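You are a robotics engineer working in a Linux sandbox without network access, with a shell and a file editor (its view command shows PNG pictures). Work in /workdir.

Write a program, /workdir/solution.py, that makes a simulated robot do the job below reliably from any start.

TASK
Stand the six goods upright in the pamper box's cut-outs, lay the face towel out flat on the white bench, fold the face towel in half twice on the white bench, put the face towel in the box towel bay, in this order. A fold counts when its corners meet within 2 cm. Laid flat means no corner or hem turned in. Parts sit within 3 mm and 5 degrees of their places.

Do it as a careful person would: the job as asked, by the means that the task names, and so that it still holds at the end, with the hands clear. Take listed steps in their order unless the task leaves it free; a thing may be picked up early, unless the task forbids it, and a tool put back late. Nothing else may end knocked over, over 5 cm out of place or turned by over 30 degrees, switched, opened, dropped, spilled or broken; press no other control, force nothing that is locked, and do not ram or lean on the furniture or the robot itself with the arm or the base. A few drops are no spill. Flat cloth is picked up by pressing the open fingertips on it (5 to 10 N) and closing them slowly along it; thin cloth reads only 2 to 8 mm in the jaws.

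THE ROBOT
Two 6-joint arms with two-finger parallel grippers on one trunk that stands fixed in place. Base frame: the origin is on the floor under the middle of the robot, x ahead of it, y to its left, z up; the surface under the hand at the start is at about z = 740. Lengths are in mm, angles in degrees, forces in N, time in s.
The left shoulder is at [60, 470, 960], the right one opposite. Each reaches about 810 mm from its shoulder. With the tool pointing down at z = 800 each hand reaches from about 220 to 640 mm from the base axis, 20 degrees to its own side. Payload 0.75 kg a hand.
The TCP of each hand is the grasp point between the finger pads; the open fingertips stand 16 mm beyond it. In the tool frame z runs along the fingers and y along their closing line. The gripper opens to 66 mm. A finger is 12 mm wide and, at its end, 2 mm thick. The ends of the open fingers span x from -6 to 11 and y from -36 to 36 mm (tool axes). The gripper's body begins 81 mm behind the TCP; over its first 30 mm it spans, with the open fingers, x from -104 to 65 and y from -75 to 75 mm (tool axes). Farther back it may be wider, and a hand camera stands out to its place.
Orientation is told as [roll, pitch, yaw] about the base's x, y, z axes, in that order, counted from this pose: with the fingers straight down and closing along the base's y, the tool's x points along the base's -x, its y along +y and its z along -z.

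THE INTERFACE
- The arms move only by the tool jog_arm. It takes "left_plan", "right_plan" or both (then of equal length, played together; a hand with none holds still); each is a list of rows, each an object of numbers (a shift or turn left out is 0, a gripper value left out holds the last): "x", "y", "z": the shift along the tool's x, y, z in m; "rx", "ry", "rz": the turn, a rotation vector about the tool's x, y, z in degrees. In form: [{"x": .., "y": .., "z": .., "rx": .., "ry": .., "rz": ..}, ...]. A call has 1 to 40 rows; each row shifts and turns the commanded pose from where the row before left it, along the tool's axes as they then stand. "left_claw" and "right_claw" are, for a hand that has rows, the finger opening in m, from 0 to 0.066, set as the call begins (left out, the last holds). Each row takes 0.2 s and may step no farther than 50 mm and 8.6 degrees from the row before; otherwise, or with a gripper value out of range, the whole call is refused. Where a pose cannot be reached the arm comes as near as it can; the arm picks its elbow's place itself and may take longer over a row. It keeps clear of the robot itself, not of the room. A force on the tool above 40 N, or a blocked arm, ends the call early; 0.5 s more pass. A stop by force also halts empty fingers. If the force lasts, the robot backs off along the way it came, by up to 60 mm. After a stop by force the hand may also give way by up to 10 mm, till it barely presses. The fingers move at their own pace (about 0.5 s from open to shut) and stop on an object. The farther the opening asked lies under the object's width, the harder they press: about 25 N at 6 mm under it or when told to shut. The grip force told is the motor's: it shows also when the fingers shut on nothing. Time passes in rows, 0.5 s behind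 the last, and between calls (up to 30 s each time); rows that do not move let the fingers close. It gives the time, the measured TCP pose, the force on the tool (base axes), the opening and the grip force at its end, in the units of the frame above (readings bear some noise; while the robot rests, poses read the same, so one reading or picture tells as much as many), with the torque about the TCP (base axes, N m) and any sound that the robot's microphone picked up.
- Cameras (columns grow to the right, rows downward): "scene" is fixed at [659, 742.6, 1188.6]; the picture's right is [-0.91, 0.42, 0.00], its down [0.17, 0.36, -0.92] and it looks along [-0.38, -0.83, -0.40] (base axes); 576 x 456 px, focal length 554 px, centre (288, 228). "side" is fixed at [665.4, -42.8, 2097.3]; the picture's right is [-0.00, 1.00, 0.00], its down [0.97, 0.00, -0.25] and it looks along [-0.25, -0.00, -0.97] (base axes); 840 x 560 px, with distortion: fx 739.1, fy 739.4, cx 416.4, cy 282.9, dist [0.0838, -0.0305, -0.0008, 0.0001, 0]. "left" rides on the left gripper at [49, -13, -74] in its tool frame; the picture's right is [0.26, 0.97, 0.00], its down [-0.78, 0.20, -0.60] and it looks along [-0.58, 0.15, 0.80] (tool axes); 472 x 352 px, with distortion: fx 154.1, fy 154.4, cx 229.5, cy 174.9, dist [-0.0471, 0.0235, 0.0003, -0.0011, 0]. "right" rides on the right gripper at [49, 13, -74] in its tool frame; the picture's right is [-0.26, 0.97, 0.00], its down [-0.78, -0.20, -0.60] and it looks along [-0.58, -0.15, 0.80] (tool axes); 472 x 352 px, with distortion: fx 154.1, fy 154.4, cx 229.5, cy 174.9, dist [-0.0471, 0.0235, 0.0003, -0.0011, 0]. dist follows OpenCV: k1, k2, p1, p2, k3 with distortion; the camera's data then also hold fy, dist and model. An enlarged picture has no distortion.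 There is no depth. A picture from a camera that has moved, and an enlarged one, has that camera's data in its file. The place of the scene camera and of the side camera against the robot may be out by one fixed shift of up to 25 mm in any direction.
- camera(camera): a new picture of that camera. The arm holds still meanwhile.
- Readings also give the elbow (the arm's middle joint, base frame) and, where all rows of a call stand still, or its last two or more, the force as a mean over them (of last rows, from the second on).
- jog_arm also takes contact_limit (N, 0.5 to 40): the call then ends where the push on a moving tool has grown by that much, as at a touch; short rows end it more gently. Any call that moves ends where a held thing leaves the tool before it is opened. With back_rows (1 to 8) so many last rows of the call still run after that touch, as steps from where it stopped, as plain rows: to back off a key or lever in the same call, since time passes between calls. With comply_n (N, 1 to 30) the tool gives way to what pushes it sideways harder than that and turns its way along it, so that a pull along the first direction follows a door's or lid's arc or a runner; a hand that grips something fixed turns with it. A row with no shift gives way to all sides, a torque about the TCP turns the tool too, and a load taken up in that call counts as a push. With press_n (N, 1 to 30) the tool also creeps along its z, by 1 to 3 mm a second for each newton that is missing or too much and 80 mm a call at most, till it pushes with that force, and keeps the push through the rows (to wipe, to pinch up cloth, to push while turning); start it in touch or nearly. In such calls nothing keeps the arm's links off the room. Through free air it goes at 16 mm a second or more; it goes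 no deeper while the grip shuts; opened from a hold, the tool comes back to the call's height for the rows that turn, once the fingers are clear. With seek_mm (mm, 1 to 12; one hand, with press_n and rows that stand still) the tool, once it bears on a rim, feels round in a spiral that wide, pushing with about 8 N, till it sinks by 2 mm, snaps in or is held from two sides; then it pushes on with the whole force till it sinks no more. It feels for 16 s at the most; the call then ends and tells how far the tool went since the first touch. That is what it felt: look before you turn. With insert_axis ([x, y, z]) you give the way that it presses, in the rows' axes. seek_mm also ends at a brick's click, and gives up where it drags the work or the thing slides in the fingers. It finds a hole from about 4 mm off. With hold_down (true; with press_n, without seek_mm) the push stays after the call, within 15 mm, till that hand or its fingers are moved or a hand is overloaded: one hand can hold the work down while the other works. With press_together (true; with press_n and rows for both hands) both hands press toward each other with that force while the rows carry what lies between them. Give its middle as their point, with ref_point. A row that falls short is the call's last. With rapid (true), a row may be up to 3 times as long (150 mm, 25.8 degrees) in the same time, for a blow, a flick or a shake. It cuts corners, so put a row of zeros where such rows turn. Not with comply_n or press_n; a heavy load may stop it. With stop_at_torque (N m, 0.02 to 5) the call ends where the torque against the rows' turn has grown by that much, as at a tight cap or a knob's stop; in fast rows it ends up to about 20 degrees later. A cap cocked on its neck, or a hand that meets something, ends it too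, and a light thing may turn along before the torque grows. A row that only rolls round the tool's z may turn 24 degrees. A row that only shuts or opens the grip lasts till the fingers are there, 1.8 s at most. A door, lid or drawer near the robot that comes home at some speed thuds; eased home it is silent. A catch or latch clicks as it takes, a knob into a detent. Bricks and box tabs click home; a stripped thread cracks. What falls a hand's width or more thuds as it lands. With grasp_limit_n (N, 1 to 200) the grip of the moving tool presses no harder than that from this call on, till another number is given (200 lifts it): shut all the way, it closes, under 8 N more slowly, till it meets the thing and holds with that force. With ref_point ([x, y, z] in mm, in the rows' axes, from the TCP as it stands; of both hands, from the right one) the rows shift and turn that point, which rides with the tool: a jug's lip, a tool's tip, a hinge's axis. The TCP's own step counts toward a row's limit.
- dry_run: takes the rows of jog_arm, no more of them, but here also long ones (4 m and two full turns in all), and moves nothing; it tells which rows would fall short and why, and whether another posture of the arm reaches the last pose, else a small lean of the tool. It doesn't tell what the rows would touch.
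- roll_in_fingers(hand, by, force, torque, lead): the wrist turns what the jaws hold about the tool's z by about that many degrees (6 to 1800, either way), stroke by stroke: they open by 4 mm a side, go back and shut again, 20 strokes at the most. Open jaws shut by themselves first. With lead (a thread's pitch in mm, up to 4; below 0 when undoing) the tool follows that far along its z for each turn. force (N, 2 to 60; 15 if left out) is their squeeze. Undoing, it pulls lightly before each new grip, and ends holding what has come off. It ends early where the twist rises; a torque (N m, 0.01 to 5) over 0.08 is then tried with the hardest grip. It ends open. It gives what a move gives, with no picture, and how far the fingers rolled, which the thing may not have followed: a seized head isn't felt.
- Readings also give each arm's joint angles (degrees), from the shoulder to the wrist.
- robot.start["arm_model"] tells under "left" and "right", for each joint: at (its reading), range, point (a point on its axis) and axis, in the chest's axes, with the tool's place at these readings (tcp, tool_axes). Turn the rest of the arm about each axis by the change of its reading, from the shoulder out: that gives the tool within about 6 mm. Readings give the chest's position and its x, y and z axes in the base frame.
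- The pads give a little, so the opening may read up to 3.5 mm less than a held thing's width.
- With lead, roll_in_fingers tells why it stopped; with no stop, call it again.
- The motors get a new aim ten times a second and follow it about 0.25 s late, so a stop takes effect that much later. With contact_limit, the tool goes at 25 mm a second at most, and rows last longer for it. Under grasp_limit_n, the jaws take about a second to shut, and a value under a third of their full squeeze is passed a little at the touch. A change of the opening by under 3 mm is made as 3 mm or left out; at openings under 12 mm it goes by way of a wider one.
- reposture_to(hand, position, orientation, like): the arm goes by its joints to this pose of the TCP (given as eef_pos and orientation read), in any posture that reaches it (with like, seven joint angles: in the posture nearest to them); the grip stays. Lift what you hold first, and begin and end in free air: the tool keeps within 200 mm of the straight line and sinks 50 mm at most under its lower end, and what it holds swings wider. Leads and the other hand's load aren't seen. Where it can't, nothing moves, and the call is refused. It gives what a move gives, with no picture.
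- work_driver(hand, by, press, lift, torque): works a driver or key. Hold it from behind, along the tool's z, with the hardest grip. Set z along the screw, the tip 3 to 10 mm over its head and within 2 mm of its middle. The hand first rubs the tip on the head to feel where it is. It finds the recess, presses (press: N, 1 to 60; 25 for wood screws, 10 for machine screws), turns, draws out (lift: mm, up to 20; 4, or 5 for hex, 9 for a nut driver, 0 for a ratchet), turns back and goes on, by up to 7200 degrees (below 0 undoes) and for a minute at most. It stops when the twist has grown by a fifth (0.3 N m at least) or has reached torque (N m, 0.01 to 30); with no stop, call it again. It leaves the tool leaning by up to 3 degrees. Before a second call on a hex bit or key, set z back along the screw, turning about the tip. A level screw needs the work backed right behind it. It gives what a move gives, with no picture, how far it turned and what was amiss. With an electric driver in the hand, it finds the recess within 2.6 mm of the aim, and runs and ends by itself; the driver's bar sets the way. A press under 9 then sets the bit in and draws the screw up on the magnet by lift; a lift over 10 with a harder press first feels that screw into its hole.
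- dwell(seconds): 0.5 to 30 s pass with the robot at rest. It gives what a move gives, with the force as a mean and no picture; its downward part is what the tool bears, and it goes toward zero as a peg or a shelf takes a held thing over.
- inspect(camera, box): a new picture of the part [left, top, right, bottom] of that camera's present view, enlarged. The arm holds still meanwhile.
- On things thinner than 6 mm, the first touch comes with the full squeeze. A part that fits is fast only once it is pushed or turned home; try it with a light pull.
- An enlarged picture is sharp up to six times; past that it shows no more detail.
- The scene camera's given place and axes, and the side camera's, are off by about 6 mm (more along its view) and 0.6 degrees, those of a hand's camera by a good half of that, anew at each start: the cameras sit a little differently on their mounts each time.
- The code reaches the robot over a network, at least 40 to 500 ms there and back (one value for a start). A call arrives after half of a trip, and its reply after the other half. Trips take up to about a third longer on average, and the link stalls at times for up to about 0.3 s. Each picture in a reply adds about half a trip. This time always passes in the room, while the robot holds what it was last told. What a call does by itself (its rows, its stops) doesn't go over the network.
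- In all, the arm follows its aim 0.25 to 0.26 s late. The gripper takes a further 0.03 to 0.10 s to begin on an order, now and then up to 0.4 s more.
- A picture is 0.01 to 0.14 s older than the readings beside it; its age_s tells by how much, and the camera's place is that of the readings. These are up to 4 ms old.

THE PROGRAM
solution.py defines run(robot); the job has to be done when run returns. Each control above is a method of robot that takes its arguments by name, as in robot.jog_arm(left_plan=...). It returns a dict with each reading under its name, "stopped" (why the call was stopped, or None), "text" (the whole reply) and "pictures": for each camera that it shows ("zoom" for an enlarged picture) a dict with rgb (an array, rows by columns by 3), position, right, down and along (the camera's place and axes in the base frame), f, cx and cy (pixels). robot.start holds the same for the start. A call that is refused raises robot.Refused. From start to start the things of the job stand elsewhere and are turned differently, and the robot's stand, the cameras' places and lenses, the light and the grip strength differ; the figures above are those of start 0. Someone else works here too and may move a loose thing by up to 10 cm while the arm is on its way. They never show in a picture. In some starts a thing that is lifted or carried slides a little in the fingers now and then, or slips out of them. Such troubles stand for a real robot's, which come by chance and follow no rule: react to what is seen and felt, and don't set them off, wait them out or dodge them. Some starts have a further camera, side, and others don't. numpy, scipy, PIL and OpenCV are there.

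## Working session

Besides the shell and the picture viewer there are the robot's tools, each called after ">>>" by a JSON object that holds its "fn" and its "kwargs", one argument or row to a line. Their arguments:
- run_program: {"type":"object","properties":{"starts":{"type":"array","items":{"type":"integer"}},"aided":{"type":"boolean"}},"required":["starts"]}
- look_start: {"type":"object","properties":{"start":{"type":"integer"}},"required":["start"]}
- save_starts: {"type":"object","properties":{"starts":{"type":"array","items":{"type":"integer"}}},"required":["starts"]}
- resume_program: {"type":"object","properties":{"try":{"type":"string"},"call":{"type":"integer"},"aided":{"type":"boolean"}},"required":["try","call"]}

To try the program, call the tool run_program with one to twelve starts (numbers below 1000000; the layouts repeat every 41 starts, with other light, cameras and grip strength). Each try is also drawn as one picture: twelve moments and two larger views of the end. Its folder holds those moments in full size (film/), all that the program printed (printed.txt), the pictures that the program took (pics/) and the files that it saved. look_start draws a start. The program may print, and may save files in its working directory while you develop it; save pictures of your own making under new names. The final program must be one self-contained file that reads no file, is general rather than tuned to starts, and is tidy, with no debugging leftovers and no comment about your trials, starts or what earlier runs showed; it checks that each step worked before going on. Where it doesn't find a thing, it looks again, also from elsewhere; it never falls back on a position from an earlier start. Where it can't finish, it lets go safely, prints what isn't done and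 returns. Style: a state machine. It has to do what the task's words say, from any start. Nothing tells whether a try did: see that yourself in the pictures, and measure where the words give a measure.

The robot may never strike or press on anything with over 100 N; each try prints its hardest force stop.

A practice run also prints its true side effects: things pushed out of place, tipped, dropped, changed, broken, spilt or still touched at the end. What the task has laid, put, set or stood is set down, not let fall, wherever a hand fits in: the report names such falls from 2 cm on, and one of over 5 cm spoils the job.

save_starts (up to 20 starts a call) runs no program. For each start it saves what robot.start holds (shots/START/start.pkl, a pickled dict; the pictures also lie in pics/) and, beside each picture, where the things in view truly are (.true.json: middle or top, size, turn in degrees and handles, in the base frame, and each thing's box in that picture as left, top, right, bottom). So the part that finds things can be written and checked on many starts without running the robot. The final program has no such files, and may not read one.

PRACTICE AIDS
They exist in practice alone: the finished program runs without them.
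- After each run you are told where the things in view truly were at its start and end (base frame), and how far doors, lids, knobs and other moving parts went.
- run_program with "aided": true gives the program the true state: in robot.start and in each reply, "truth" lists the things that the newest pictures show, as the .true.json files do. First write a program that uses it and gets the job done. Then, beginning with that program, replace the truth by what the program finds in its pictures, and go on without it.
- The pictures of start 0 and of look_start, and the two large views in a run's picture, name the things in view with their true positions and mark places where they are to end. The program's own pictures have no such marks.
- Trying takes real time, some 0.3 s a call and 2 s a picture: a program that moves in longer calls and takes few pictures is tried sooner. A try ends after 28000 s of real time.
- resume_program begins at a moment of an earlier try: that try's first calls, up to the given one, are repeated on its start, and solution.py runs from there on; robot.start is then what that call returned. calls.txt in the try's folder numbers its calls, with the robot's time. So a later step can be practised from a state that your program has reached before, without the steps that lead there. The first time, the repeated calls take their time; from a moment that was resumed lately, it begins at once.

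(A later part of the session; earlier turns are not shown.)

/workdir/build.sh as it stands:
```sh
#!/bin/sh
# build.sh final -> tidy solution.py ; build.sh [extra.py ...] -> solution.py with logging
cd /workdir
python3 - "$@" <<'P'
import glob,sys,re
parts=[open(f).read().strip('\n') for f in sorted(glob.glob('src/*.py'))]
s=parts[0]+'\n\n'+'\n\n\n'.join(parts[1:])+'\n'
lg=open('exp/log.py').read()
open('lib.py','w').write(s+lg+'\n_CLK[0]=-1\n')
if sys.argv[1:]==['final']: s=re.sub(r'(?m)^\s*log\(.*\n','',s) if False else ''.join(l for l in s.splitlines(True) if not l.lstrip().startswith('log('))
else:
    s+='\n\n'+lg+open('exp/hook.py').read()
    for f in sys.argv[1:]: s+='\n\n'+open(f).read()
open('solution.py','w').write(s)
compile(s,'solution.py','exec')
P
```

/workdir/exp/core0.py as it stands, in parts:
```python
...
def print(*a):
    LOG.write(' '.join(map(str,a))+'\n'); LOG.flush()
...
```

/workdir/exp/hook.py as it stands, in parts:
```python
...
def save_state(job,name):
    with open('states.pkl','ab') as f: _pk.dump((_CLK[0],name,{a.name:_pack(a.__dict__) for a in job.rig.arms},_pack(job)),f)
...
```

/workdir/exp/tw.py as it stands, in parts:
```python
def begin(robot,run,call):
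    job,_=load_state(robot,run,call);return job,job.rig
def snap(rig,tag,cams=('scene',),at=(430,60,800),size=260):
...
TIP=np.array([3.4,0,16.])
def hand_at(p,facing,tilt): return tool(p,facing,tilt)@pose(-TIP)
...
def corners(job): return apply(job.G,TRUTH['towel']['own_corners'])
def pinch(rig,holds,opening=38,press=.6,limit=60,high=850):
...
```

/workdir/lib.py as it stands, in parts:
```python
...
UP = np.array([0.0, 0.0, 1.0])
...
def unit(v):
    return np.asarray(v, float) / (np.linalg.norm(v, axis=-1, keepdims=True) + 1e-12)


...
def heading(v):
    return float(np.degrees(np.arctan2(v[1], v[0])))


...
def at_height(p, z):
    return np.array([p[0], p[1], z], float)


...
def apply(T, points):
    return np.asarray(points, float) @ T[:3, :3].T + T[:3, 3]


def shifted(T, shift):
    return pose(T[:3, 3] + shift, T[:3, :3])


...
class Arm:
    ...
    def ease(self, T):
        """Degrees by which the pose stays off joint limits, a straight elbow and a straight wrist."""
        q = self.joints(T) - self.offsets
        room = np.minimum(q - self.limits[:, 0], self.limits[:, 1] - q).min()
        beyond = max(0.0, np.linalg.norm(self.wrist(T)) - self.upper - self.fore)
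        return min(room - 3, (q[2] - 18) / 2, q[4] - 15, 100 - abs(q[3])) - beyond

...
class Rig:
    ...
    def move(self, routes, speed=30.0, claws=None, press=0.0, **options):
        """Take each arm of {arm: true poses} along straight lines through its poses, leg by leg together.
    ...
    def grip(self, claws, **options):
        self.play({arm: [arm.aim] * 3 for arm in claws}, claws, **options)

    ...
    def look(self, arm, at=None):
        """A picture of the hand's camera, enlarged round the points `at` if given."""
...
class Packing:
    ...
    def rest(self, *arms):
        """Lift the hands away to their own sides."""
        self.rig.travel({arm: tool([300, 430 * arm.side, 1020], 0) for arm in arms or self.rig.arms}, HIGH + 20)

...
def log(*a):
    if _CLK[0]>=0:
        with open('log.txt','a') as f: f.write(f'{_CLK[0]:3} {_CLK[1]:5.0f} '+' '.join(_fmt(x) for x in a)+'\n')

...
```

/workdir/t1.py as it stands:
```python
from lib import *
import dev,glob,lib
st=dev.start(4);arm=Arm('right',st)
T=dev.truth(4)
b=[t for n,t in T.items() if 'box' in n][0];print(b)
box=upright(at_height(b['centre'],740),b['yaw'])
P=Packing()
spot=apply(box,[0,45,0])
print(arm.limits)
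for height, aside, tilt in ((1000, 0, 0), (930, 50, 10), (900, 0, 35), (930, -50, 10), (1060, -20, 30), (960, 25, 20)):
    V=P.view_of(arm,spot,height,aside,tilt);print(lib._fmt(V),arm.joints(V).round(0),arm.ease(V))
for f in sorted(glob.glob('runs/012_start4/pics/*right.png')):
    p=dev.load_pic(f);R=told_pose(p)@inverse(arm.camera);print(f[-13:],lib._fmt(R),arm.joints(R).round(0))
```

```bash
cd /workdir && cat src/60_plan.py src/90_job.py exp/hook.py exp/log.py exp/g1.py exp/tw.py exp/t1.py
```

```text
# ------------------------------------------------------------------ choosing grasps

PAD = np.array([2.8, 0.0, 8.0])
GAP = 5.0
WALL_OPENING = 20.0
FURNITURE = [(Shape([prism(oblong(3000, 3000), 0, BENCH - 1.5), prism(oblong(340, 1300), 0, 835)], [BOX.edges]), pose())]


@lru_cache(maxsize=None)
def hand_points(opening):
    """Points on the outside of the fingers, the gripper's body and the camera."""
    points = []
    for z in (16, 12, 8, 4, 0, -6, -12, -20, -30, -45, -60, -75):
        back = 16 - z
        for x in np.linspace(-1.4 - 0.36 * back, 8.3 + 0.2 * back, 3):
            points += [[x, side * (opening / 2 + out), z] for side in (-1, 1) for out in (0, min(2.1 + 0.45 * back, 42))]
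    points += [[x, y, -81] for x in np.linspace(-104, 65, 9) for y in np.linspace(-75, 75, 8)]
    points += [[x, y, z] for x, z in ((40, -66), (72, -80), (80, -110)) for y in (-35, -12, 12, 35)]
    return np.array(points)


def clearance(points, obstacles):
    """About how far the points keep off the (shape, pose)s."""
    least = np.inf
    for shape, T in obstacles:
        local = apply(inverse(T), points)
        least = min(least, *[(local @ planes[:, :3].T + planes[:, 3]).max(1).min() for planes in shape.solids])
    return least


class Grasp:
    """A way to hold a good: the tool's pose in the good's frame."""

    def __init__(self, good, facing, tilt):
        self.good, self.tilt = good, tilt
        self.width = good.width(facing)
        self.opening = min(66.0, round(self.width + 2 * GAP))
        self.pose = tool(UP * good.grip, facing, tilt) @ pose(-PAD)

    def cost(self, arm, T, obstacles):
        """How awkward it is to hold the good like this at pose T; infinite if it can't be done."""
        hand = T @ self.pose
        ease = min(arm.ease(hand), arm.ease(shifted(hand, UP * 40)) + 4)
        if ease < 0 or hand[2, 2] > -0.5:
            return np.inf
        room = clearance(apply(hand, hand_points(self.opening)), obstacles + FURNITURE)
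        if room < 1:
            return np.inf
        aside = abs(wrap(heading(hand[:3, 2] - hand[:3, 0]) - arm.bearing(hand[:3, 3])))
        return 40 / (ease + 2) + 30 / min(room, 12) + aside / 45 + abs(self.tilt - 5) / 15 + (self.width > 55) * 3

    def easiest(self, arm, poses, obstacles):
        """Of these poses of the good and those that look alike, the least awkward: (cost, pose)."""
        alike = [same for T in poses for same in self.good.alike(T)]
        return min(((self.cost(arm, T, obstacles), T) for T in alike), key=first)


def footprint(box):
    return apply(box, level(oblong(200, 330), 0))


def wall_grasp(arm, start, end, obstacles):
    """The easiest hold on a long wall for sliding the box from start to end: (cost, tool in the box's frame)."""
    best = (np.inf, None)
    for x, facing, tilt in product((-98, 98), (90, -90), (0, 10, 20, 30, 40)):
        hold = tool([x, 12, 32], facing, tilt) @ pose(-PAD)
        hands = [T @ hold for T in (start, end)]
        ease = min(arm.ease(hand) for hand in hands)
        room = min(clearance(apply(hand, hand_points(WALL_OPENING)), obstacles + FURNITURE) for hand in hands)
        if ease > 0 and room > 3:
            pushing = (end[:3, 3] - start[:3, 3]) @ start[:3, 0] * x < 0
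            best = min(best, (40 / (ease + 2) + 30 / min(room, 12) + tilt / 10 + 2 * pushing, hold), key=first)
    return best


def slide_is_free(start, end, goods):
    """Whether the box, and a finger beside it, keep off these {good: pose} on the way."""
    for good, T in goods.items():
        middle = apply(T, UP * good.height / 2)
        reach = good.radius + (good.height / 2 if lean_of(T) > 45 else 0)
        way = np.linspace(apply(inverse(start), middle), apply(inverse(end), middle), 25)
        gaps = np.linalg.norm(np.maximum(abs(way[:, :2]) - [100, 165], 0), axis=1) - reach
        if gaps.min() < min(18, gaps[0] - 1):
            return False
    return True


def best_carry(arm, good, start, ends, obstacles):
    """The easiest way to take a good from `start` to one of `ends`: (cost, grasp, start, end)."""
    best = (np.inf, None, None, None)
    tilts = (0, 8, 16, 24, 32, 40, 48, 56, 64) if lean_of(start) < 45 else (35, 45, 55)
    for grasp in [Grasp(good, facing, tilt) for facing in (0, 90)[:1 + (good.period == 180)] for tilt in tilts]:
        effort, pick = grasp.easiest(arm, [start], obstacles)
        if effort < best[0]:
            more, place = grasp.easiest(arm, ends, obstacles)
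            best = min(best, (effort + more, grasp, pick, place), key=first)
    return best


def tilted_entry(arm, good, mouth, held, obstacles):
    """How to dip the good's foot into its cut-out with one side first: its pose, and the way to the wall."""
    if good.period in (90, 180):
        size = np.ptp(good.outline, axis=0)
        ways = [(np.sign(corner), np.sign(corner) * 4 / size) for corner in good.outline]
    else:
        closing = heading(inverse(held)[:2, 1])
        ways = [(toward(closing + a)[:2], toward(closing + a)[:2] * max(0.16, 2.6 / good.radius))
                for a in ((30, -30, 150, -150) if good.period else (0, 180))]
    options = []
    for way, slope in ways:
        low = pose([*max(good.outline, key=lambda corner: corner @ slope), 0])
        entry = mouth @ low @ pose(axes=turn(np.degrees([-slope[1], slope[0], 0]))) @ inverse(low)
        hand = entry @ inverse(held)
        room = clearance(apply(hand, hand_points(round(arm.opening))), obstacles)
        options.append((min(room, 8) + min(arm.ease(hand), 8), entry, mouth[:3, :2] @ way))
    return max(options, key=first)[1:]

# ------------------------------------------------------------------ the job


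class Job(Packing):
    def __init__(self, robot):
        self.rig = Rig(robot)
        self.box = self.home = None
        self.loose, self.seated, self.restood = {}, [], set()
import pickle as _pk, io as _io, os as _os
TRUTH={}
class Spy:
    def __init__(s,r): s.r=r;s.start=r.start;s.Refused=r.Refused;s.eat(r.start);_CLK[0]=0
    def eat(s,reply):
        _CLK[0]+=1;_CLK[1]=reply.get('clock',_CLK[1])
        for t in reply.get('truth') or []: TRUTH[t['name'].split()[-1]]=t
        if reply.get('stopped'): log('STOPPED',reply['stopped'])
        with open('replies.txt','a') as f: f.write(f"--{_CLK[0]} "+str(reply.get('text',''))[:1500]+'\n')
        return reply
    def __getattr__(s,n): return lambda **k: s.eat(getattr(s.r,n)(**k))
_init=Rig.__init__
Rig.__init__=lambda self,robot:_init(self,Spy(robot))
_look=Rig.look
def _look2(self,arm,*a,**k):
    v=_look(self,arm,*a,**k)
    with open('views.pkl','ab') as f: _pk.dump(dict(call=_CLK[0],name=arm.name,reading=v.reading,opening=v.opening,offsets=arm.offsets,camera=arm.camera,lens=v.lens.__dict__,png=cv2.imencode('.png',v.rgb)[1],towel=TRUTH.get('towel')),f)
    return v
Rig.look=_look2
_KINDS=('Job','Rig','Arm','Lens','Grasp','View','Cloth','Chart')
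def _pack(o):
    if isinstance(o,Good): return ('#good',o.name)
    if isinstance(o,Spy): return None
    if type(o).__name__=='Arm': return ('#arm',o.name)
    if type(o).__name__ in _KINDS: return ('#obj',type(o).__name__,_pack(o.__dict__))
    if isinstance(o,dict): return ('#dict',[(_pack(k),_pack(v)) for k,v in o.items()])
    if isinstance(o,(list,set,tuple)): return ('#'+type(o).__name__,[_pack(v) for v in o])
    if callable(o): return ('#method',o.__name__)
    return o
def _unpack(o,arms):
    if not isinstance(o,tuple): return o
    k=o[0]
    if k=='#good': return [g for g in GOODS if g.name==o[1]][0]
    if k=='#arm': return arms[o[1]]
    if k=='#method': return None
    if k=='#obj':
        x=object.__new__(globals()[o[1]]);x.__dict__.update(_unpack(o[2],arms));return x
    if k=='#dict': return {_unpack(a,arms):_unpack(b,arms) for a,b in o[1]}
    return {'#list':list,'#set':set,'#tuple':tuple}[k](_unpack(v,arms) for v in o[1])
def save_state(job,name):
    with open('states.pkl','ab') as f: _pk.dump((_CLK[0],name,{a.name:_pack(a.__dict__) for a in job.rig.arms},_pack(job)),f)
def load_state(robot,run,call):
    with open(f'/workdir/runs/{run}/states.pkl','rb') as f:
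        found=None
        while True:
            try: s=_pk.load(f)
            except EOFError: break
            if s[0]==call and found is None: found=s
    arms={n:object.__new__(Arm) for n in found[2]}
    for n,a in arms.items(): a.__dict__.update(_unpack(found[2][n],arms))
    job=_unpack(found[3],arms)
    if robot is not None: job.rig.robot=Spy(robot);_CLK[0]=call
    return job,found[1]
import time as _t
_LOG=[]
def _fmt(a):
    if isinstance(a,np.ndarray) and a.shape==(4,4): return f'[{a[0,3]:.1f} {a[1,3]:.1f} {a[2,3]:.1f} yaw {yaw_of(a):.1f} lean {lean_of(a):.1f}]'
    if isinstance(a,(np.ndarray,list,tuple)):
        try: return str(np.round(np.array(a,float),2).tolist()).replace(',','')
        except Exception: return str(a)
    return f'{a:.2f}' if isinstance(a,(float,np.floating)) else str(a)
_CLK=[0,0]
def log(*a):
    if _CLK[0]>=0:
        with open('log.txt','a') as f: f.write(f'{_CLK[0]:3} {_CLK[1]:5.0f} '+' '.join(_fmt(x) for x in a)+'\n')
def run(robot):
    job=Job(robot);state=job.calibrate;n=0
    while state and n<5:
        try:
            log('==',state.__name__);save_state(job,state.__name__);state=state()
        except Trouble as e:
            log('TROUBLE',e);print('trouble',e);n+=1
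            arm=job.rig.right
            if job.box is None or arm.opening>8 and 'does not go' in str(e): return
            job.rig.look(arm);job.rig.grip({arm:max(40,arm.opening+10)});job.rig.shift(arm,UP*80);job.rig.resync(arm);state=job.survey
    save_state(job,'end')
def begin(robot,run,call):
    job,_=load_state(robot,run,call);return job,job.rig
def snap(rig,tag,cams=('scene',),at=(430,60,800),size=260):
    for c in cams:
        try: p=rig.robot.camera(camera=c)['pictures'][c] if (c,) not in _SN else _SN[(c,)]
        except Exception: continue
        _SN[(c,)]=p;L=Lens(p);px=L.project(apply(inverse(told_pose(p)),np.array(at,float)+[[x*size,y*size,z] for x in(-1,1) for y in(-1,1) for z in(-60,60)]))
        box=[int(v) for v in (*np.maximum(px.min(0),0),*np.minimum(px.max(0),L.size))]
        z=rig.robot.inspect(camera=c,box=box)['pictures']['zoom']
        _SN['n']=_SN.get('n',0)+1;cv2.imwrite(f"s{_SN['n']:02}_{tag}.jpg",np.asarray(z['rgb'])[:,:,::-1])
    tl(tag)
_SN={}
def tl(tag):
    t=TRUTH.get('towel')
    if t: log('TRUE',tag,t.get('own_corners'),t.get('lies_open'),t.get('top_z'))
TIP=np.array([3.4,0,16.])
def hand_at(p,facing,tilt): return tool(p,facing,tilt)@pose(-TIP)
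def gauge(job,x,y,yaw): job.G=job.box@inverse(upright([x,y,740],yaw))
def corners(job): return apply(job.G,TRUTH['towel']['own_corners'])
def pinch(rig,holds,opening=38,press=.6,limit=60,high=850):
    rig.travel({a:shifted(T,UP*40) for a,T in holds.items()},high,claws=dict.fromkeys(holds,opening))
    rig.move({a:[shifted(T,UP*16)] for a,T in holds.items()},10)
    for a in holds: a.learn(.7)
    rig.move({a:[T] for a,T in holds.items()},6,press=press)
    for a,T in holds.items(): log('down',a.name,apply(a.now,TIP)-apply(T,TIP),a.force)
    rig.play({a:[a.aim]*7 for a in holds},dict.fromkeys(holds,0),grasp_limit_n=limit)
    log('pinched',[a.opening for a in holds])
def run(robot):
    job,rig=begin(robot,'023_start10',190);L,R=rig.arms
    rig.look(L);c=corners(job)
    pinch(rig,{L:hand_at(at_height(c[3]+22*toward(-50),742),-50,0),R:hand_at(at_height(c[2]+22*toward(175),742),175,0)},36)
    rig.move({a:[shifted(a.goal,UP*120)] for a in rig.arms},15);snap(rig,'lift')
    rig.move({L:[hand_at([450,100,1080],-45,15)],R:[hand_at([450,-100,1080],45,15)]},20);snap(rig,'hang',at=(450,0,920))
    for y in(115,125,132,139,146):
        rig.move({L:[hand_at([450,y,1080],-45,15)],R:[hand_at([450,-y,1080],45,15)]},5)
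        log(y,apply(L.now,TIP)-apply(R.now,TIP),L.force,R.force,L.opening,R.opening)
    snap(rig,'taut',at=(450,0,920));save_state(job,'taut')
    y=132
    way=[(590,1060,30),(585,990,30),(470,850,20),(330,765,5),(315,748,0)]
    for i,(x,z,t) in enumerate(way):
        rig.move({a:[hand_at([x,y*a.side,z],-45*a.side,t)] for a in rig.arms},20)
        if i in(1,2,4): snap(rig,f'lay{i}')
    rig.grip({L:36,R:36});rig.move({a:[shifted(a.goal,UP*100)] for a in rig.arms},15);job.rest();snap(rig,'free',('scene','side'))
    save_state(job,'laid')
```

```bash
cd /workdir && cat src/70_goods.py
```

```text
# ------------------------------------------------------------------ the goods

HIGH = 900.0


class Packing:
    """The states that put the goods into the box. Each gives the next state."""

    def obstacles(self, but=None):
        goods = {**self.loose, **{good: self.box @ good.seat for good in self.seated}}
        return [(BOX, self.box)] + [(good, T) for good, T in goods.items() if good is not but]

    def rest(self, *arms):
        """Lift the hands away to their own sides."""
        self.rig.travel({arm: tool([300, 430 * arm.side, 1020], 0) for arm in arms or self.rig.arms}, HIGH + 20)

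    def view_of(self, arm, spot, height, aside=0.0, tilt=0.0):
        """A pose from which the hand's camera sees a spot of the bench clear of the fingers."""
        facing = arm.bearing(spot) + aside
        tilts = sorted(range(-15, 50, 5), key=lambda other: abs(other - tilt))
        back = toward(facing) * (height - BENCH)
        poses = [tool(at_height(spot, height) - back * np.tan(np.radians(t)), facing, t) for t in tilts]
        return max(poses, key=lambda T: min(arm.ease(T), 8))

    def calibrate(self):
        """Find the cameras on their mounts and the joints' offsets, by looking at the fingers and the box."""
        rig = self.rig
        rig.resync(*rig.arms)
        rig.travel({arm: tool([330, 360 * arm.side, 1030], 0) for arm in rig.arms}, HIGH, claws=dict.fromkeys(rig.arms, 66))
        views = {arm: [rig.look(arm)] for arm in rig.arms}
        guess = None
        for x, y, facing in ((350, -250, 50), (420, -150, 10), (300, -100, 30), (480, -250, 60)):
            rig.travel({rig.right: tool([x, y, 1030], facing, 15)}, HIGH)
            view = rig.look(rig.right)
            views[rig.right].append(view)
            sighted = (sight_box(view, T, 3.5) for T in box_guesses(views[rig.right]))
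            guess = next((upright(at_height(T[:3, 3], BENCH), yaw_of(T)) for T in sighted if T is not None), None)
            if guess is not None:
                break
        if guess is None:
            raise Trouble("the box is not to be seen")
        sightings = []
        for arm in (rig.right, rig.left):
            spot = apply(guess, [0, 45, 0])
            for height, aside, tilt in ((1000, 0, 0), (930, 50, 10), (900, 0, 35), (930, -50, 10), (1060, -20, 30), (960, 25, 20)):
                rig.travel({arm: self.view_of(arm, spot, height, aside * -arm.side, tilt)}, HIGH)
                views[arm].append(rig.look(arm))
            self.rest(arm)
            if fit_camera(arm, views[arm]) < 0.5:
                raise Trouble("the fingers are not to be seen")
            sighted = [(view, sight_box(view, guess, 3.5)) for view in views[arm][-6:]]
            found = [(view, inverse(view.eye) @ T) for view, T in sighted if T is not None]
            if len(found) < 4:
                raise Trouble("the box was not seen often enough")
            sightings += found
        self.box, misses = fit_joints(sightings, guess)
        log("calib", len(sightings), abs(misses).max(1), rig.left.offsets, rig.right.offsets)
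        if np.percentile(abs(misses).max(1), 80) > 8:
            raise Trouble("the views of the box disagree")
        rig.resync(*rig.arms)
        self.home = self.box
        self.front = min(305.0, footprint(self.box)[:, 0].min())
        return self.survey

    def see_box(self, view, others=()):
        """Bring the box's pose up to date from a view; gives it as this view has it, or None."""
        others = [*others, *self.obstacles()[1:]]
        T, share, count = fit(BOX, self.box, [view], (6, 6, 1.5, 0.4, 0.4, 2), (8, 5, 3, 2, 2), others)
        log("box", difference(self.box, T), share, count)
        if share < 0.65 or count < 50:
            sighted = (sight_box(view, guess, 1.5, others) for guess in [self.box, *box_guesses([view])])
            T = next((T for T in sighted if T is not None and lean_of(T) < 3), None)
            if T is None:
                return None
        self.box = upright(at_height(T[:3, 3], BENCH), yaw_of(T))
        return T

    def survey(self):
        """Find the box and all goods that are not in their cut-outs, looking farther afield if need be."""
        arm, views = self.rig.right, []
        self.loose = {}
        rounds = [[(430, -180, 30, 10), (480, -420, 0, 10), (250, -420, 0, 0), (250, -200, 20, 0)],
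                  [(560, -300, 10, 25), (480, -600, -15, 10), (260, -600, -20, 0), (400, 0, 50, 15), (280, -40, 40, 0)]]
        for stops in rounds:
            for x, y, facing, tilt in stops:
                self.rig.travel({arm: tool([x, y, 1010], facing, tilt)}, HIGH, claws={arm: 66})
                views.append(self.rig.look(arm))
            if all(self.see_box(view) is None for view in views[-len(stops):]):
                continue
            for good in GOODS[::-1]:
                if good not in self.seated and good not in self.loose:
                    T = find_good(good, views, self.box, self.obstacles())
                    log("found", good.name, T)
                    if T is not None:
                        self.loose[good] = T
                        self.front = min(self.front, T[0, 3] - good.radius)
            if len(self.loose) + len(self.seated) == len(GOODS):
                return self.choose
        raise Trouble("not all goods are to be seen")

    def nearer_place(self, goods):
        """Where the box can slide past these {good: pose} so that its empty cut-outs are in easy reach."""
        arm, best = self.rig.right, (np.inf, self.box)
        seats = np.array([good.seat[:3, 3] for good in GOODS if good not in self.seated])
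        for x, y in product(range(-180, 21, 20), range(-240, 1, 20)):
            end = shifted(self.box, [x, y, 0])
            holes = apply(end, seats)
            far = np.maximum([arm.distance(hole) - 600 for hole in holes], 0)
            cost = (far ** 2).mean() / 10 + np.hypot(x, y) / 4
            steady = holes[:, 0].min() > self.front + 10 and footprint(end)[:, 0].min() > max(200, self.front - 70)
            if cost < best[0] and (steady or x == y == 0) and slide_is_free(self.box, end, goods):
                if x == y == 0 or wall_grasp(arm, self.box, end, [*goods.items()])[1] is not None:
                    best = (cost, end)
        return best

    def free_spots(self, good):
        """Places on the bench, in easy reach and away from all else, to stand a good on."""
        spots = [[x, y, BENCH] for x in range(340, 541, 50) for y in range(-540, -200, 40)]
        things = [(shape, T) for shape, T in self.obstacles(good)]
        rooms = [min(clearance(np.array([spot]) + UP * 15, things), 90) - 0.1 * (spot[1] + 540) for spot in spots]
        return [pose(spots[k]) for k in np.argsort(rooms)[::-1][:2]]

    def choose(self):
        """Take the next good, low ones first; before that bring the box within reach."""
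        arm = self.rig.right
        waiting = [good for good in GOODS if good in self.loose]
        if not waiting:
            return self.check_goods
        good = waiting[0]
        far = arm.distance(apply(self.box, good.seat[:3, 3]))
        if far > 645:
            end = self.nearer_place(self.loose)[1]
            if arm.distance(apply(end, good.seat[:3, 3])) < far - 25:
                self.box_target = end
                return self.shift_box
        if far > 690:
            without = {good: self.nearer_place({g: T for g, T in self.loose.items() if g is not good})[0] for good in waiting}
            good = min(without, key=without.get)
            far = arm.distance(apply(self.box, good.seat[:3, 3]))
        self.good, self.to_box = good, far <= 690
        return self.pick

    def plan_carry(self):
        """Plan the way into the cut-out or, where one grasp won't do for that, to a free spot."""
        arm, good = self.rig.right, self.good
        start, obstacles = self.loose[good], self.obstacles(good)
        plan = best_carry(arm, good, start, [self.box @ good.seat], obstacles) if self.to_box else (np.inf,)
        if plan[0] > (40 if good in self.restood else 28):
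            self.to_box = False
            plan = best_carry(arm, good, start, self.free_spots(good), obstacles)
        if plan[1] is None:
            raise Trouble(f"there is no way to take the {good.name}")
        log("plan", good.name, self.to_box, plan[0], plan[1].tilt, plan[1].width)
        _, self.grasp, self.loose[good], self.target = plan

    def shift_box(self):
        self.slide_box(self.box_target)
        return self.choose

    def slide_box(self, end):
        """Hold the box by a long wall and slide it to about this pose."""
        rig, arm = self.rig, self.rig.right
        goods = self.obstacles()[1:]
        for _ in range(3):
            before = self.box
            hold = wall_grasp(arm, before, end, goods)[1]
            if hold is None:
                raise Trouble("there is no way to hold the box")
            rig.travel({arm: shifted(before @ hold, UP * 75)}, HIGH, claws={arm: 40})
            seen = self.see_box(rig.look(arm))
            if seen is None:
                raise Trouble("the box is not where it was")
            if np.linalg.norm(seen[:3, 3] - before[:3, 3]) < 10:
                break
        hand = seen @ hold
        rig.move({arm: [shifted(hand, UP * 22)]}, 18, {arm: WALL_OPENING})
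        arm.learn(0.6)
        rig.move({arm: [hand]}, 8)
        rig.grip({arm: 0})
        log("wall", difference(hand, arm.now), arm.opening)
        if not 1.5 < arm.opening < 8:
            raise Trouble("the fingers missed the box's wall")
        held = inverse(arm.now) @ seen
        rig.move({arm: [shifted(end @ inverse(held), UP * 2)]}, 14)
        self.box = arm.now @ held
        log("slid", end, self.box)
        rig.grip({arm: WALL_OPENING})
        rig.shift(arm, UP * 80)
        self.box = upright(at_height(self.box[:3, 3], BENCH), yaw_of(self.box))
        if self.see_box(rig.look(arm)) is None:
            raise Trouble("the box was lost while it slid")
        log("slid to", self.box)

    def around(self, good, T, margin):
        """Corners of the space that a good takes at pose T, with a margin."""
        side = 2 * (good.radius + margin)
        return apply(T, np.vstack([level(oblong(side, side), z) for z in (-margin, good.height + margin)]))

    def headroom(self, a, b, but=None):
        """The top of what stands near the way from a to b."""
        way = np.linspace(a[:2], b[:2], 30)
        tops = [apply(T, UP * good.height)[2] for good, T in self.obstacles(but)[1:]
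                if np.linalg.norm(way - T[:2, 3], axis=1).min() < 95]
        return max([BENCH + WALL_TOP + 2, *tops])

    def pick(self):
        """Look at the good from close by, take it and lift it."""
        rig, arm, good = self.rig, self.rig.right, self.good
        for _ in range(3):
            self.plan_carry()
            start = self.loose[good]
            hand = start @ self.grasp.pose
            top = self.headroom(start[:3, 3], start[:3, 3])
            rig.travel({arm: shifted(hand, UP * (top + 42 - hand[2, 3]))}, HIGH, claws={arm: 66})
            view = rig.look(arm, self.around(good, start, 14))
            guesses = [upright(start[:3, 3], yaw) @ pose(axes=start[:3, :3]) for yaw in (0, -8, 8)]
            seen, share = settle(good, guesses, [view], 10, self.obstacles(good))
            log("close", good.name, difference(start, seen), share)
            if share < good.clear:
                seen = find_good(good, [rig.look(arm)], self.box, self.obstacles(good))
                if seen is None:
                    return self.survey
            self.loose[good] = seen
            if share >= good.clear and self.grasp.cost(arm, seen, self.obstacles(good)) < np.inf:
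                break
        else:
            raise Trouble(f"the {good.name} could not be made out")
        rig.move({arm: [shifted(seen @ self.grasp.pose, UP * (good.height - good.grip + 18))]}, 14, {arm: self.grasp.opening})
        arm.learn(0.6)
        seen, share = settle(good, [seen], [rig.look(arm, self.around(good, seen, 10))], 4, self.obstacles(good))
        log("last", difference(self.loose[good], seen), share)
        if share < good.clear:
            raise Trouble(f"the {good.name} is no longer where it was")
        hand = seen @ self.grasp.pose
        rig.move({arm: [shifted(hand, UP * (good.height - good.grip + 10)), hand]}, 6)
        rig.correct([arm], 3)
        log("at grasp", difference(hand, arm.now))
        rig.grip({arm: 0})
        log("gripped", arm.opening, self.grasp.width)
        if not -5 < arm.opening - self.grasp.width < 2:
            raise Trouble(f"the fingers missed the {good.name}")
        slip = difference(arm.now, hand)
        self.held = pose(slip[:3] * [1, 0, 1]) @ inverse(self.grasp.pose)
        del self.loose[good]
        return self.insert if self.to_box else self.set_down

    def carry(self, T):
        """Carry the held good, low over what is in the way, to pose T."""
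        arm = self.rig.right
        foot = self.headroom((arm.now @ self.held)[:3, 3], T[:3, 3]) + 22
        hand = T @ inverse(self.held)
        self.rig.travel({arm: hand}, foot + hand[2, 3] - T[2, 3], 20)

    def see_held(self):
        """Bring up to date how the good sits in the fingers."""
        arm, good = self.rig.right, self.good
        if arm.opening < self.grasp.width - 8:
            raise Trouble(f"the {good.name} slipped out of the fingers")
        view = self.rig.look(arm, self.around(good, arm.now @ self.held, 8))
        middle = pose(UP * good.grip)
        shape, spread = Moved(good, inverse(middle)), (2, 2, 2, 2, 2, 2 * bool(good.period))
        found = fit(shape, view.hand @ self.held @ middle, [view], spread, (8, 5, 3, 2, 2))
        log("held", good.name, difference(view.hand @ self.held @ middle, found[0]), found[1], found[2])
        self.held = inverse(view.hand) @ found[0] @ inverse(middle)

    def insert(self):
        """Dip the held good's foot into its cut-out, slide it to the wall, set it upright and lower it."""
        rig, arm, good = self.rig, self.rig.right, self.good
        depth = INSERT_TOP - HOLE_FLOOR
        seat = inverse(self.box) @ self.target
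        self.carry(shifted(self.target, UP * (depth + 22)))
        for attempt in range(5):
            self.see_held()
            box = self.see_box(rig.look(arm), [(good, arm.now @ self.held)])
            if box is None:
                raise Trouble("the box is not where it was")
            mouth = upright(apply(box @ seat, UP * depth), yaw_of(box @ seat))
            entry, way = tilted_entry(arm, good, mouth, self.held, self.obstacles())
            back = inverse(self.held)
            for height in (12, 6):
                rig.move({arm: [shifted(entry, UP * height - 3 * way) @ back]}, 6)
                log("hover", difference(arm.goal @ self.held, arm.now @ self.held))
                arm.learn(0.5)
            rig.move({arm: [shifted(entry, -UP * 3 - 3 * way) @ back]}, 3, press=0.3)
            log("dipped", difference(shifted(entry, -3 * way), arm.now @ self.held))
            rig.shift(arm, 7 * way, 2, press=0.3)
            log("wall", difference(entry, arm.now @ self.held))
            rig.move({arm: [shifted(mouth, -UP * 7 + 2 * way) @ back]}, 3, press=0.3)
            off = difference(mouth, arm.now @ self.held)
            log("upright", attempt, good.name, off)
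            if off[2] < -3.5:
                rig.move({arm: [upright(at_height((arm.now @ self.held)[:3, 3], mouth[2, 3] - depth), yaw_of(mouth)) @ back]}, 3, press=0.3)
                off = difference(mouth, arm.now @ self.held)
                log("bottom", good.name, off)
                if off[2] < 4 - depth:
                    break
            rig.move({arm: [shifted(arm.now, UP * (25 - off[2]))]}, 6)
        else:
            raise Trouble(f"the {good.name} does not go into its cut-out")
        self.see_held()
        rig.grip({arm: self.grasp.opening})
        rig.shift(arm, UP * 75, 14)
        self.seated.append(good)
        self.held = None
        view = rig.look(arm)
        box = self.see_box(view)
        T, share, count = fit(good, box @ seat, [view], (1, 1, 5, 1, 1, 1), others=self.obstacles(good))
        log("seated", good.name, difference(box @ seat, T), share, count)
        return self.choose

    def set_down(self):
        """Stand the held good on the bench."""
        rig, arm, good = self.rig, self.rig.right, self.good
        self.carry(shifted(self.target, UP * 25))
        self.see_held()
        hand = self.target @ inverse(self.held)
        rig.move({arm: [shifted(hand, UP * 9)]}, 6)
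        arm.learn(0.6)
        rig.move({arm: [hand]}, 3, press=0.3)
        self.loose[good] = upright(at_height((arm.now @ self.held)[:3, 3], BENCH), yaw_of(self.target))
        self.restood.add(good)
        rig.grip({arm: self.grasp.opening})
        rig.shift(arm, UP * 75, 14)
        return self.choose

    def check_goods(self):
        return self.park_box

    def park_box(self):
        """Slide the box to the right, so that both hands have room for the towel."""
        self.slide_box(upright([np.clip(self.box[0, 3], self.front + 170, 520), -410, BENCH], yaw_of(self.box)))
        self.rest(self.rig.right)
        return None
```

```bash
cd /workdir; cat dev.py mont.py sm.py; ls runs
```

```text
import numpy as np, cv2, json, pickle, glob
def load_pic(path):
    p=json.load(open(path.replace('.png','.json')))
    for k in ('position','right','down','along','dist'):
        if k in p: p[k]=np.array(p[k],float)
    p['rgb']=cv2.imread(path)[:,:,::-1].copy()
    return p
def start(i): return pickle.load(open(f'shots/{i}/start.pkl','rb'))
def truth(i):
    T={}
    for f in glob.glob(f'shots/{i}/pics/*.true.json'):
        for t in json.load(open(f))['things']: T[t['name']]=t
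    return T
def proj(p,X):
    X=np.asarray(X,float); d=X-p['position']
    x,y,z=d@p['right'],d@p['down'],d@p['along']
    x=x/z;y=y/z
    if 'dist' in p:
        k1,k2,p1,p2,k3=p['dist']; r2=x*x+y*y; s=1+k1*r2+k2*r2*r2+k3*r2**3
        x,y=x*s+2*p1*x*y+p2*(r2+2*x*x), y*s+p1*(r2+2*y*y)+2*p2*x*y
    return np.stack([p['f']*x+p['cx'],p.get('fy',p['f'])*y+p['cy']],-1)
def ortho(p,c,yaw,w,h,res,z):
    u,v=np.meshgrid((np.arange(int(w/res))+.5)*res-w/2,(np.arange(int(h/res))+.5)*res-h/2)
    a=np.radians(yaw); X=np.stack([c[0]+u*np.cos(a)+v*np.sin(a),c[1]+u*np.sin(a)-v*np.cos(a),np.full_like(u,z)],-1)
    q=proj(p,X).astype(np.float32)
    return cv2.remap(p['rgb'],q[...,0],q[...,1],cv2.INTER_CUBIC)
def save(n,im): cv2.imwrite('dbg/'+n+'.png',im[:,:,::-1] if im.ndim==3 else im)
def grid(ims,n,size=None):
    ims=list(ims); h,w=ims[0].shape[:2]
    if size: w,h=size
    ims=[cv2.resize(i if i.ndim==3 else np.dstack([i]*3),(w,h),interpolation=cv2.INTER_AREA if i.shape[1]>w else cv2.INTER_CUBIC) for i in ims]
    while len(ims)%n: ims.append(np.zeros_like(ims[0]))
    return np.vstack([np.hstack(ims[j:j+n]) for j in range(0,len(ims),n)])
STARTS=(4,5,8,10,19,40,12,15,22,32)
def dataset(s):
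    import lib
    log,T,sw=pickle.load(open(f'runs/010_start{s}/data.pkl','rb'));st=start(s)
    A={h:lib.Arm(h,st) for h in('left','right')};V={}
    for l in log:
        a=A[l['hand']];a.reading=l['reading'];a.opening=l['opening']
        V.setdefault((l['hand'],l['tag']),[]).append(lib.View(l['pic'],a))
    return A,V,T
def overlay(v,items,others=(),scale=1):
    im=cv2.resize(v.rgb,None,fx=scale,fy=scale,interpolation=cv2.INTER_CUBIC)
    for sh,T in items:
        for p in v.edges(sh,T,others)[1]: cv2.circle(im,(int(p[0]*scale),int(p[1]*scale)),0 if scale<2 else 1,(255,0,0),-1)
    return im
def calibrated(s):
    import lib
    A,V,T=dataset(s);cal,box=pickle.load(open('dbg/cal.pkl','rb'))[s]
    for h,a in A.items(): a.camera,a.offsets=cal[h]
    for vs in V.values():
        for v in vs: v.locate()
    up=lambda t:lib.upright(lib.at_height(t['centre'],740),t['yaw'])
    g=box@lib.inverse(up(T['box']))
    return A,V,{n:g@up(t) for n,t in T.items() if 'centre' in t and 'yaw' in t},box
def run_views(run):
    import lib,re
    d=sorted(glob.glob(f'runs/{run}*'))[0];out={}
    st=start(int(re.search(r'start(\d+)',d).group(1))%41)
    with open(d+'/views.pkl','rb') as f:
        while True:
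            try: m=pickle.load(f)
            except EOFError: break
            a=lib.Arm(m['name'],st);a.reading,a.opening,a.offsets,a.camera=m['reading'],m['opening'],m['offsets'],m['camera']
            L=m['lens'];pic=dict(rgb=cv2.imdecode(m['png'],1),f=L['focal'][0],fy=L['focal'][1],cx=L['centre'][0],cy=L['centre'][1],dist=L['dist'])
            v=lib.View(pic,a);v.towel=m.get('towel');out[m['call']]=v
    return out
import sys,glob,cv2,numpy as np,pickle
# mont.py run [first last] [cols] [w] [arm]  (by call number)
d=sorted(glob.glob(f'runs/{sys.argv[1]}*'))[0]
a,b=(int(sys.argv[2]),int(sys.argv[3])) if len(sys.argv)>3 else (1,99999)
n=int(sys.argv[4]) if len(sys.argv)>4 else 4
W=int(sys.argv[5]) if len(sys.argv)>5 else 400
pat=sys.argv[6] if len(sys.argv)>6 else ''
H=W*3//4
ims=[]
with open(d+'/views.pkl','rb') as f:
    while True:
        try: m=pickle.load(f)
        except EOFError: break
        if a<=m['call']<=b and pat in m['name']:
            im=cv2.imdecode(m['png'],1)[:,:,::-1]; s=min(W/im.shape[1],H/im.shape[0]); im=cv2.resize(im,None,fx=s,fy=s,interpolation=cv2.INTER_AREA)
            o=np.zeros((H,W,3),np.uint8); o[:im.shape[0],:im.shape[1]]=im[:H,:W]
            cv2.putText(o,str(m['call'])+m['name'][0],(5,20),0,0.7,(0,0,255),2); ims.append(o)
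while len(ims)%n: ims.append(np.zeros_like(ims[0]))
cv2.imwrite('dbg/a.png',np.vstack([np.hstack(ims[j:j+n]) for j in range(0,len(ims),n)]))
import sys,glob,cv2,numpy as np,os
# sm.py run cols w [first last]
d=sorted(glob.glob(f'runs/{sys.argv[1]}*'))[-1];n=int(sys.argv[2]);W=int(sys.argv[3]);H=W*3//4;ims=[]
fs=sorted(glob.glob(d+'/s[0-9]*.jpg'))
if len(sys.argv)>4: fs=fs[int(sys.argv[4])-1:int(sys.argv[5])]
for f in fs:
    im=cv2.imread(f); s=min(W/im.shape[1],H/im.shape[0]); im=cv2.resize(im,None,fx=s,fy=s,interpolation=cv2.INTER_AREA)
    o=np.zeros((H,W,3),np.uint8); o[:im.shape[0],:im.shape[1]]=im[:H,:W];cv2.putText(o,os.path.basename(f)[1:-4],(5,18),0,0.6,(0,0,255),2); ims.append(o)
while len(ims)%n: ims.append(np.zeros_like(ims[0]))
cv2.imwrite('dbg/a.png',np.vstack([np.hstack(ims[j:j+n]) for j in range(0,len(ims),n)]))
004_start0
006_start1
006_start36
007_start3
008_start26
009_start1
009_start2
009_start7
010_start10
010_start12
010_start15
010_start19
010_start22
010_start32
010_start4
010_start40
010_start5
010_start8
011_start15
011_start2
011_start4
011_start5
012_start4
013_start4
014_start4
015_start4
015_start5
016_start5
016_start8
017_start4
017_start5
017_start8
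018_start10
018_start4
018_start5
018_start8
019_start4
019_start5
019_start8
020_start10
020_start4
020_start5
020_start8
021_start10
021_start12
021_start19
021_start32
021_start4
021_start40
022_start10
023_start10
024_start10
025_start10
```

```bash
cd /workdir && python3 sm.py 025 4 400; tail -20 runs/025_start10/log.txt; python3 - <<'P'
import json,glob
for f in sorted(glob.glob('shots/10/pics/*.true.json'))[:1]:
    d=json.load(open(f))
    for t in d['things']:
        if 'towel' in t['name'] or 'box' in t['name'] or 'bench' in t['name']: print(t)
    print([k for k in d])
    for k in d:
        if k!='things': print(k,d[k])
P
```

```text
194   308 down left [5.31 5.72 1.01] [-3.6 14.2 18.9]
194   308 down right [6.76 -7.15 -0.04] [-10.5 -20.0 12.0]
195   315 pinched [6.0 7.6]
198   317 TRUE lift [[421.0 154.0 743.0] [394.0 -22.0 743.0] [463.0 -26.0 866.0] [279.0 103.0 851.0]] 0.26 872.00
200   324 TRUE hang [[432.0 142.0 848.0] [477.0 -131.0 830.0] [432.0 -112.0 1088.0] [434.0 91.0 1063.0]] 0.15 1097.00
201   326 115 [1.06 217.95 -2.61] [12.8 -12.4 7.7] [14.2 14.7 8.7] 2.70 3.90
202   327 125 [1.19 234.8 -2.03] [12.4 -12.7 7.2] [14.5 13.7 9.3] 2.70 3.90
203   328 132 [2.36 245.1 -1.44] [12.9 -13.3 6.5] [13.5 14.3 7.5] 2.70 3.90
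204   329 139 [1.14 254.85 -1.57] [12.2 -13.2 5.8] [13.5 14.8 8.3] 2.70 3.90
205   330 146 [1.37 260.3 -1.73] [11.9 -14.8 6.5] [12.5 16.2 8.6] 2.50 3.90
206   330 TRUE taut [[440.0 152.0 838.0] [449.0 -139.0 825.0] [426.0 -149.0 1083.0] [437.0 132.0 1063.0]] 0.10 1092.00
209   334 TRUE lay1 [[587.0 147.0 751.0] [599.0 -144.0 743.0] [569.0 -141.0 987.0] [575.0 120.0 971.0]] 0.12 1003.00
211   336 TRUE lay2 [[569.0 151.0 743.0] [608.0 -143.0 743.0] [450.0 -143.0 849.0] [460.0 123.0 836.0]] 0.47 865.00
214   340 TRUE lay4 [[531.0 165.0 743.0] [568.0 -132.0 743.0] [300.0 -143.0 758.0] [309.0 127.0 743.0]] 0.80 765.00
220   347 TRUE free [[533.0 165.0 743.0] [569.0 -131.0 743.0] [279.0 -153.0 743.0] [249.0 131.0 743.0]] 0.97 751.00
{'name': 'pamper box', 'centre': [480.0, 20.0, 760.0], 'size': [200.0, 330.0, 40.0], 'yaw': 82.0, 'tilt': 0, 'foot_top_z': [740.0, 780.0], 'box': [1, -38, 196, 207]}
{'name': 'face towel', 'centre': [334.0, 350.0, 763.0], 'corners': [[400.0, 303.0, 743.0], [398.0, 401.0, 769.0], [265.0, 464.0, 743.0], [289.0, 253.0, 745.0]], 'top_z': 802.0, 'own_corners': [[415.0, 362.0, 768.0], [341.0, 301.0, 743.0], [400.0, 303.0, 743.0], [265.0, 464.0, 743.0]], 'lies_open': 0.24, 'box': [259, 57, 379, 155]}
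{'name': 'white bench', 'top': [490.0, 110.0, 740.0], 'size': [1380.0, 680.0], 'yaw': -90.0}
{'name': 'box towel bay', 'top': [545.0, 11.0, 744.0], 'size': [192.0, 192.0], 'yaw': 82.0}
['time_s', 'things']
time_s 0.0
```

View /workdir/dbg/a.png

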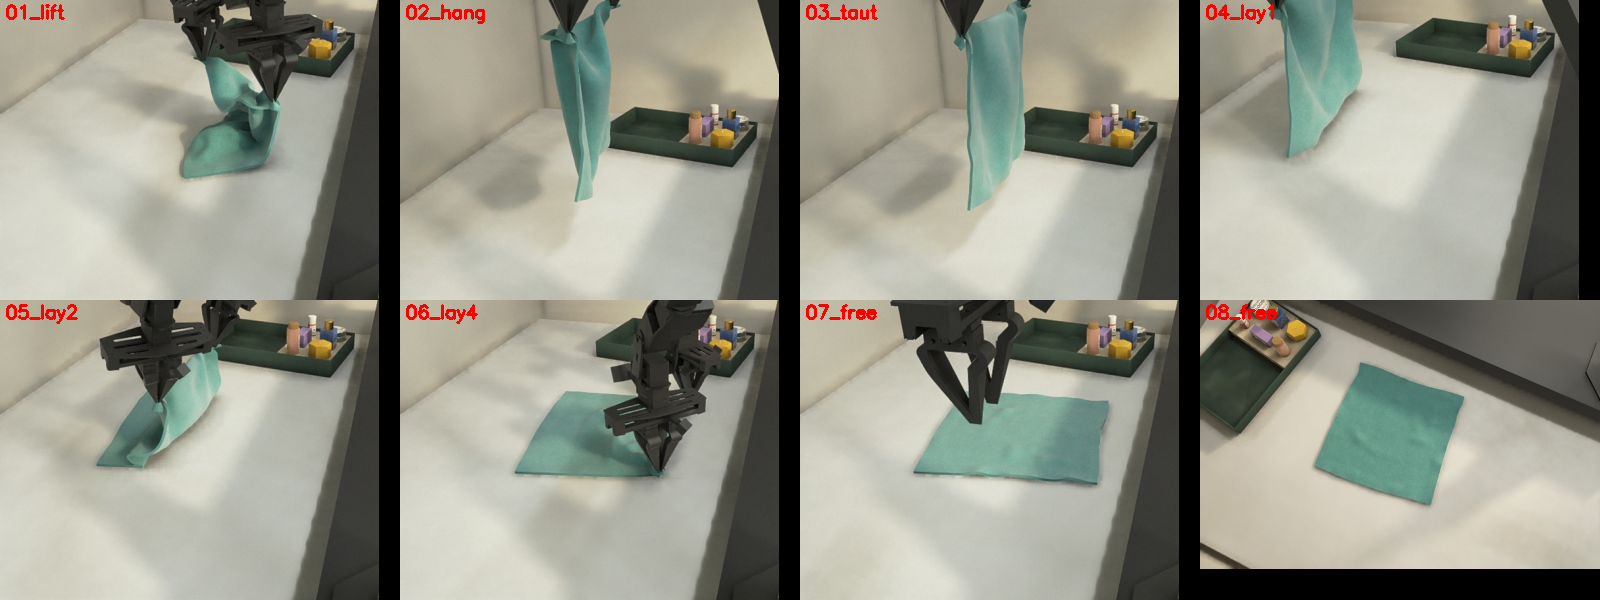

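```bash
cd /workdir && cat > exp/t2.py <<'P'
def run(robot):
    job,rig=begin(robot,'025_start10',220);L,R=rig.arms
    rig.look(L);c=corners(job);log(c)
    def inward(i,d): return at_height(c[i]+d*unit(unit(c[i-1]-c[i])+unit(c[(i+1)%4]-c[i])),742)
    a={L:inward(3,22),R:inward(2,22)};b={L:inward(0,22),R:inward(1,22)}
    f={L:heading(c[1]-c[3]),R:heading(c[0]-c[2])}
    pinch(rig,{x:hand_at(a[x],f[x],0) for x in a},36);snap(rig,'pinch')
    def at(s,x):
        p=a[x]+(b[x]-a[x])*(1-np.cos(np.pi*s))/2+UP*(95*np.sin(np.pi*s)+12*s)
        return hand_at(p,f[x],15*s)
    rig.move({x:[at(s,x) for s in (.1,.2,.3,.4,.5)] for x in a},20);snap(rig,'half')
    rig.move({x:[at(s,x) for s in (.6,.7,.8,.9,1)] for x in a},20);snap(rig,'over')
    log([x.ease(x.goal) for x in a],[apply(x.now,TIP)-b[x] for x in a])
    rig.grip({L:36,R:36});snap(rig,'open');rig.move({a:[shifted(a.goal,UP*100)] for a in rig.arms},15);job.rest();snap(rig,'free',('scene','side'))
    save_state(job,'fold1')
P
./build.sh exp/tw.py exp/t2.py
```

```text
(no output)
```

>>> {"fn": "resume_program", "kwargs": {
  "try": "025_start10",
  "call": 220,
  "aided": true
}}

```text
start 10: the program crashed; ended at 363 s after 8 calls; force stops 0; side effects: face towel is still touched; picture: runs/026_start10/film.png
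truly, at the start (base frame, mm): pamper box middle [480.0, 20.0, 760.0], turned 82.0 degrees; lip balm middle [229.0, -290.0, 773.0], turned -151.0 degrees; guest soap middle [294.0, -252.0, 764.0], turned 32.0 degrees; salts tube middle [583.0, -337.0, 784.0], turned -112.0 degrees; butter tin middle [478.0, -181.0, 761.0], turned -3.0 degrees; bath oil bottle middle [584.0, -167.0, 781.0], turned 57.0 degrees; beeswax candle middle [403.0, -284.0, 764.0], turned -17.0 degrees; face towel middle [334.0, 350.0, 763.0], its own corners [[415.0, 362.0, 768.0], [341.0, 301.0, 743.0], [400.0, 303.0, 743.0], [265.0, 464.0, 743.0]], 24% lying open; white bench top [490.0, 110.0, 740.0], turned -90.0 degrees; box towel bay top [545.0, 11.0, 744.0], turned 82.0 degrees
truly, at the end (base frame, mm): pamper box middle [399.0, -409.0, 760.0], turned 80.0 degrees; lip balm middle [324.0, -462.0, 787.0], turned -146.0 degrees; guest soap middle [334.0, -400.0, 778.0], turned 80.0 degrees; salts tube middle [345.0, -334.0, 798.0], turned -53.0 degrees; butter tin middle [264.0, -447.0, 775.0], turned -5.0 degrees; bath oil bottle middle [273.0, -387.0, 795.0], turned 79.0 degrees; beeswax candle middle [284.0, -327.0, 778.0], turned 19.0 degrees; face towel middle [409.0, 1.0, 747.0], its own corners [[533.0, 164.0, 743.0], [562.0, -133.0, 743.0], [298.0, -155.0, 791.0], [238.0, 122.0, 743.0]], 94% lying open; white bench top [490.0, 110.0, 740.0], turned -90.0 degrees; box towel bay top [463.0, -420.0, 744.0], turned 80.0 degrees
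Traceback (most recent call last):
  File "solution.py", line 1427, in run
    rig.move({x:[at(s,x) for s in (.1,.2,.3,.4,.5)] for x in a},20);snap(rig,'half')
    ~~~~~~~~^^^^^^^^^^^^^^^^^^^^^^^^^^^^^^^^^^^^^^^^^^^^^^^^^^^^^^^
  File "solution.py", line 795, in move
    self.play(paths, claws, **options)
    ~~~~~~~~~^^^^^^^^^^^^^^^^^^^^^^^^^
  File "solution.py", line 781, in play
    raise Stopped(reply["stopped"])
<run_path>.Stopped: stopped in row 4 (left hand): the held thing left the tool; the commanded pose is now the measured one
```

```bash
cd /workdir && cat runs/026_start10/log.txt; tail -5 runs/026_start10/calls.txt | cut -c1-400; tail -50 runs/026_start10/replies.txt | cut -c1-600 | tail -30; python3 - <<'P'
import cv2,glob,numpy as np
a=cv2.imread(glob.glob('runs/026_start10/s01*.jpg')[0]);print(a.shape);cv2.imwrite('dbg/a.png',a)
P
```

```text
221   348 [[532.52 168.03 743.0] [569.89 -127.8 743.0] [279.99 -151.15 743.0] [248.68 132.71 743.0]]
224   354 down left [-1.59 1.01 0.54] [-2.6 5.1 19.0]
224   354 down right [-1.19 -0.68 0.13] [-2.0 -3.6 16.3]
225   361 pinched [6.0 6.6]
227   361 TRUE pinch [[533.0 164.0 743.0] [561.0 -134.0 743.0] [278.0 -152.0 744.0] [248.0 132.0 743.0]] 0.92 756.00
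228   363 STOPPED stopped in row 4 (left hand): the held thing left the tool; the commanded pose is now the measured one
224 353.9 s jog_arm
225 360.8 s jog_arm
226 360.9 s camera
227 361.1 s inspect
228 363.0 s jog_arm
right_joint angles: [56.2, 32.7, 0.0, 105.3, -2.4, 42.2, 6.8]
right_elbow: [178.1, -294.0, 1180.1]
left joints allow a turn about the tool's z of: [190.0, -150.0]
right joints allow a turn about the tool's z of: [160.0, -180.0]
chest position: [-0.2, 0.1, 959.8]
chest axes: [[1.0, 0.0, 0.0003], [0.0, 1.0, 0.0], [-0.0003, 0.0, 1.0]]
--226 taken
--227 1.41 times; it has an f, cx and cy of its own
--228 clock: 363.0
left_eef_pos: [286.4, 117.3, 806.2]
left_orientation: [0.7, -2.7, -41.3]
left_contact_force: [0.3, -2.3, 0.6]
left_wrist_torque: [0.06, 0.08, 0.03]
left_gripper_width: 0.0
left_grip_force: 26.0
left_joint angles: [58.0, 26.0, 0.0, 105.2, -2.0, 46.4, 18.0]
left_elbow: [158.0, 312.9, 1203.1]
right_eef_pos: [316.1, -134.8, 805.4]
right_orientation: [-2.3, -2.2, 50.6]
right_contact_force: [1.7, 1.0, 0.1]
right_wrist_torque: [-0.05, 0.12, -0.06]
right_gripper_width: 5.8
right_grip_force: 4.3
right_joint angles: [53.8, 26.7, 0.0, 104.3, -3.3, 47.1, 5.4]
right_elbow: [171.0, -319.3, 1201.1]
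left joints allow a turn about the tool's z of: [190.0, -150.0]
right joints allow a turn about the tool's z of: [170.0, -180.0]
chest position: [0.1, 0.1, 959.8]
chest axes: [[1.0, 0.0, 0.0], [0.0, 1.0, 0.0], [0.0, 0.0, 1.0]]
stopped in row 4 (left hand): the held thing left the tool; the commanded pose is now the measured one
(456, 576, 3)
```

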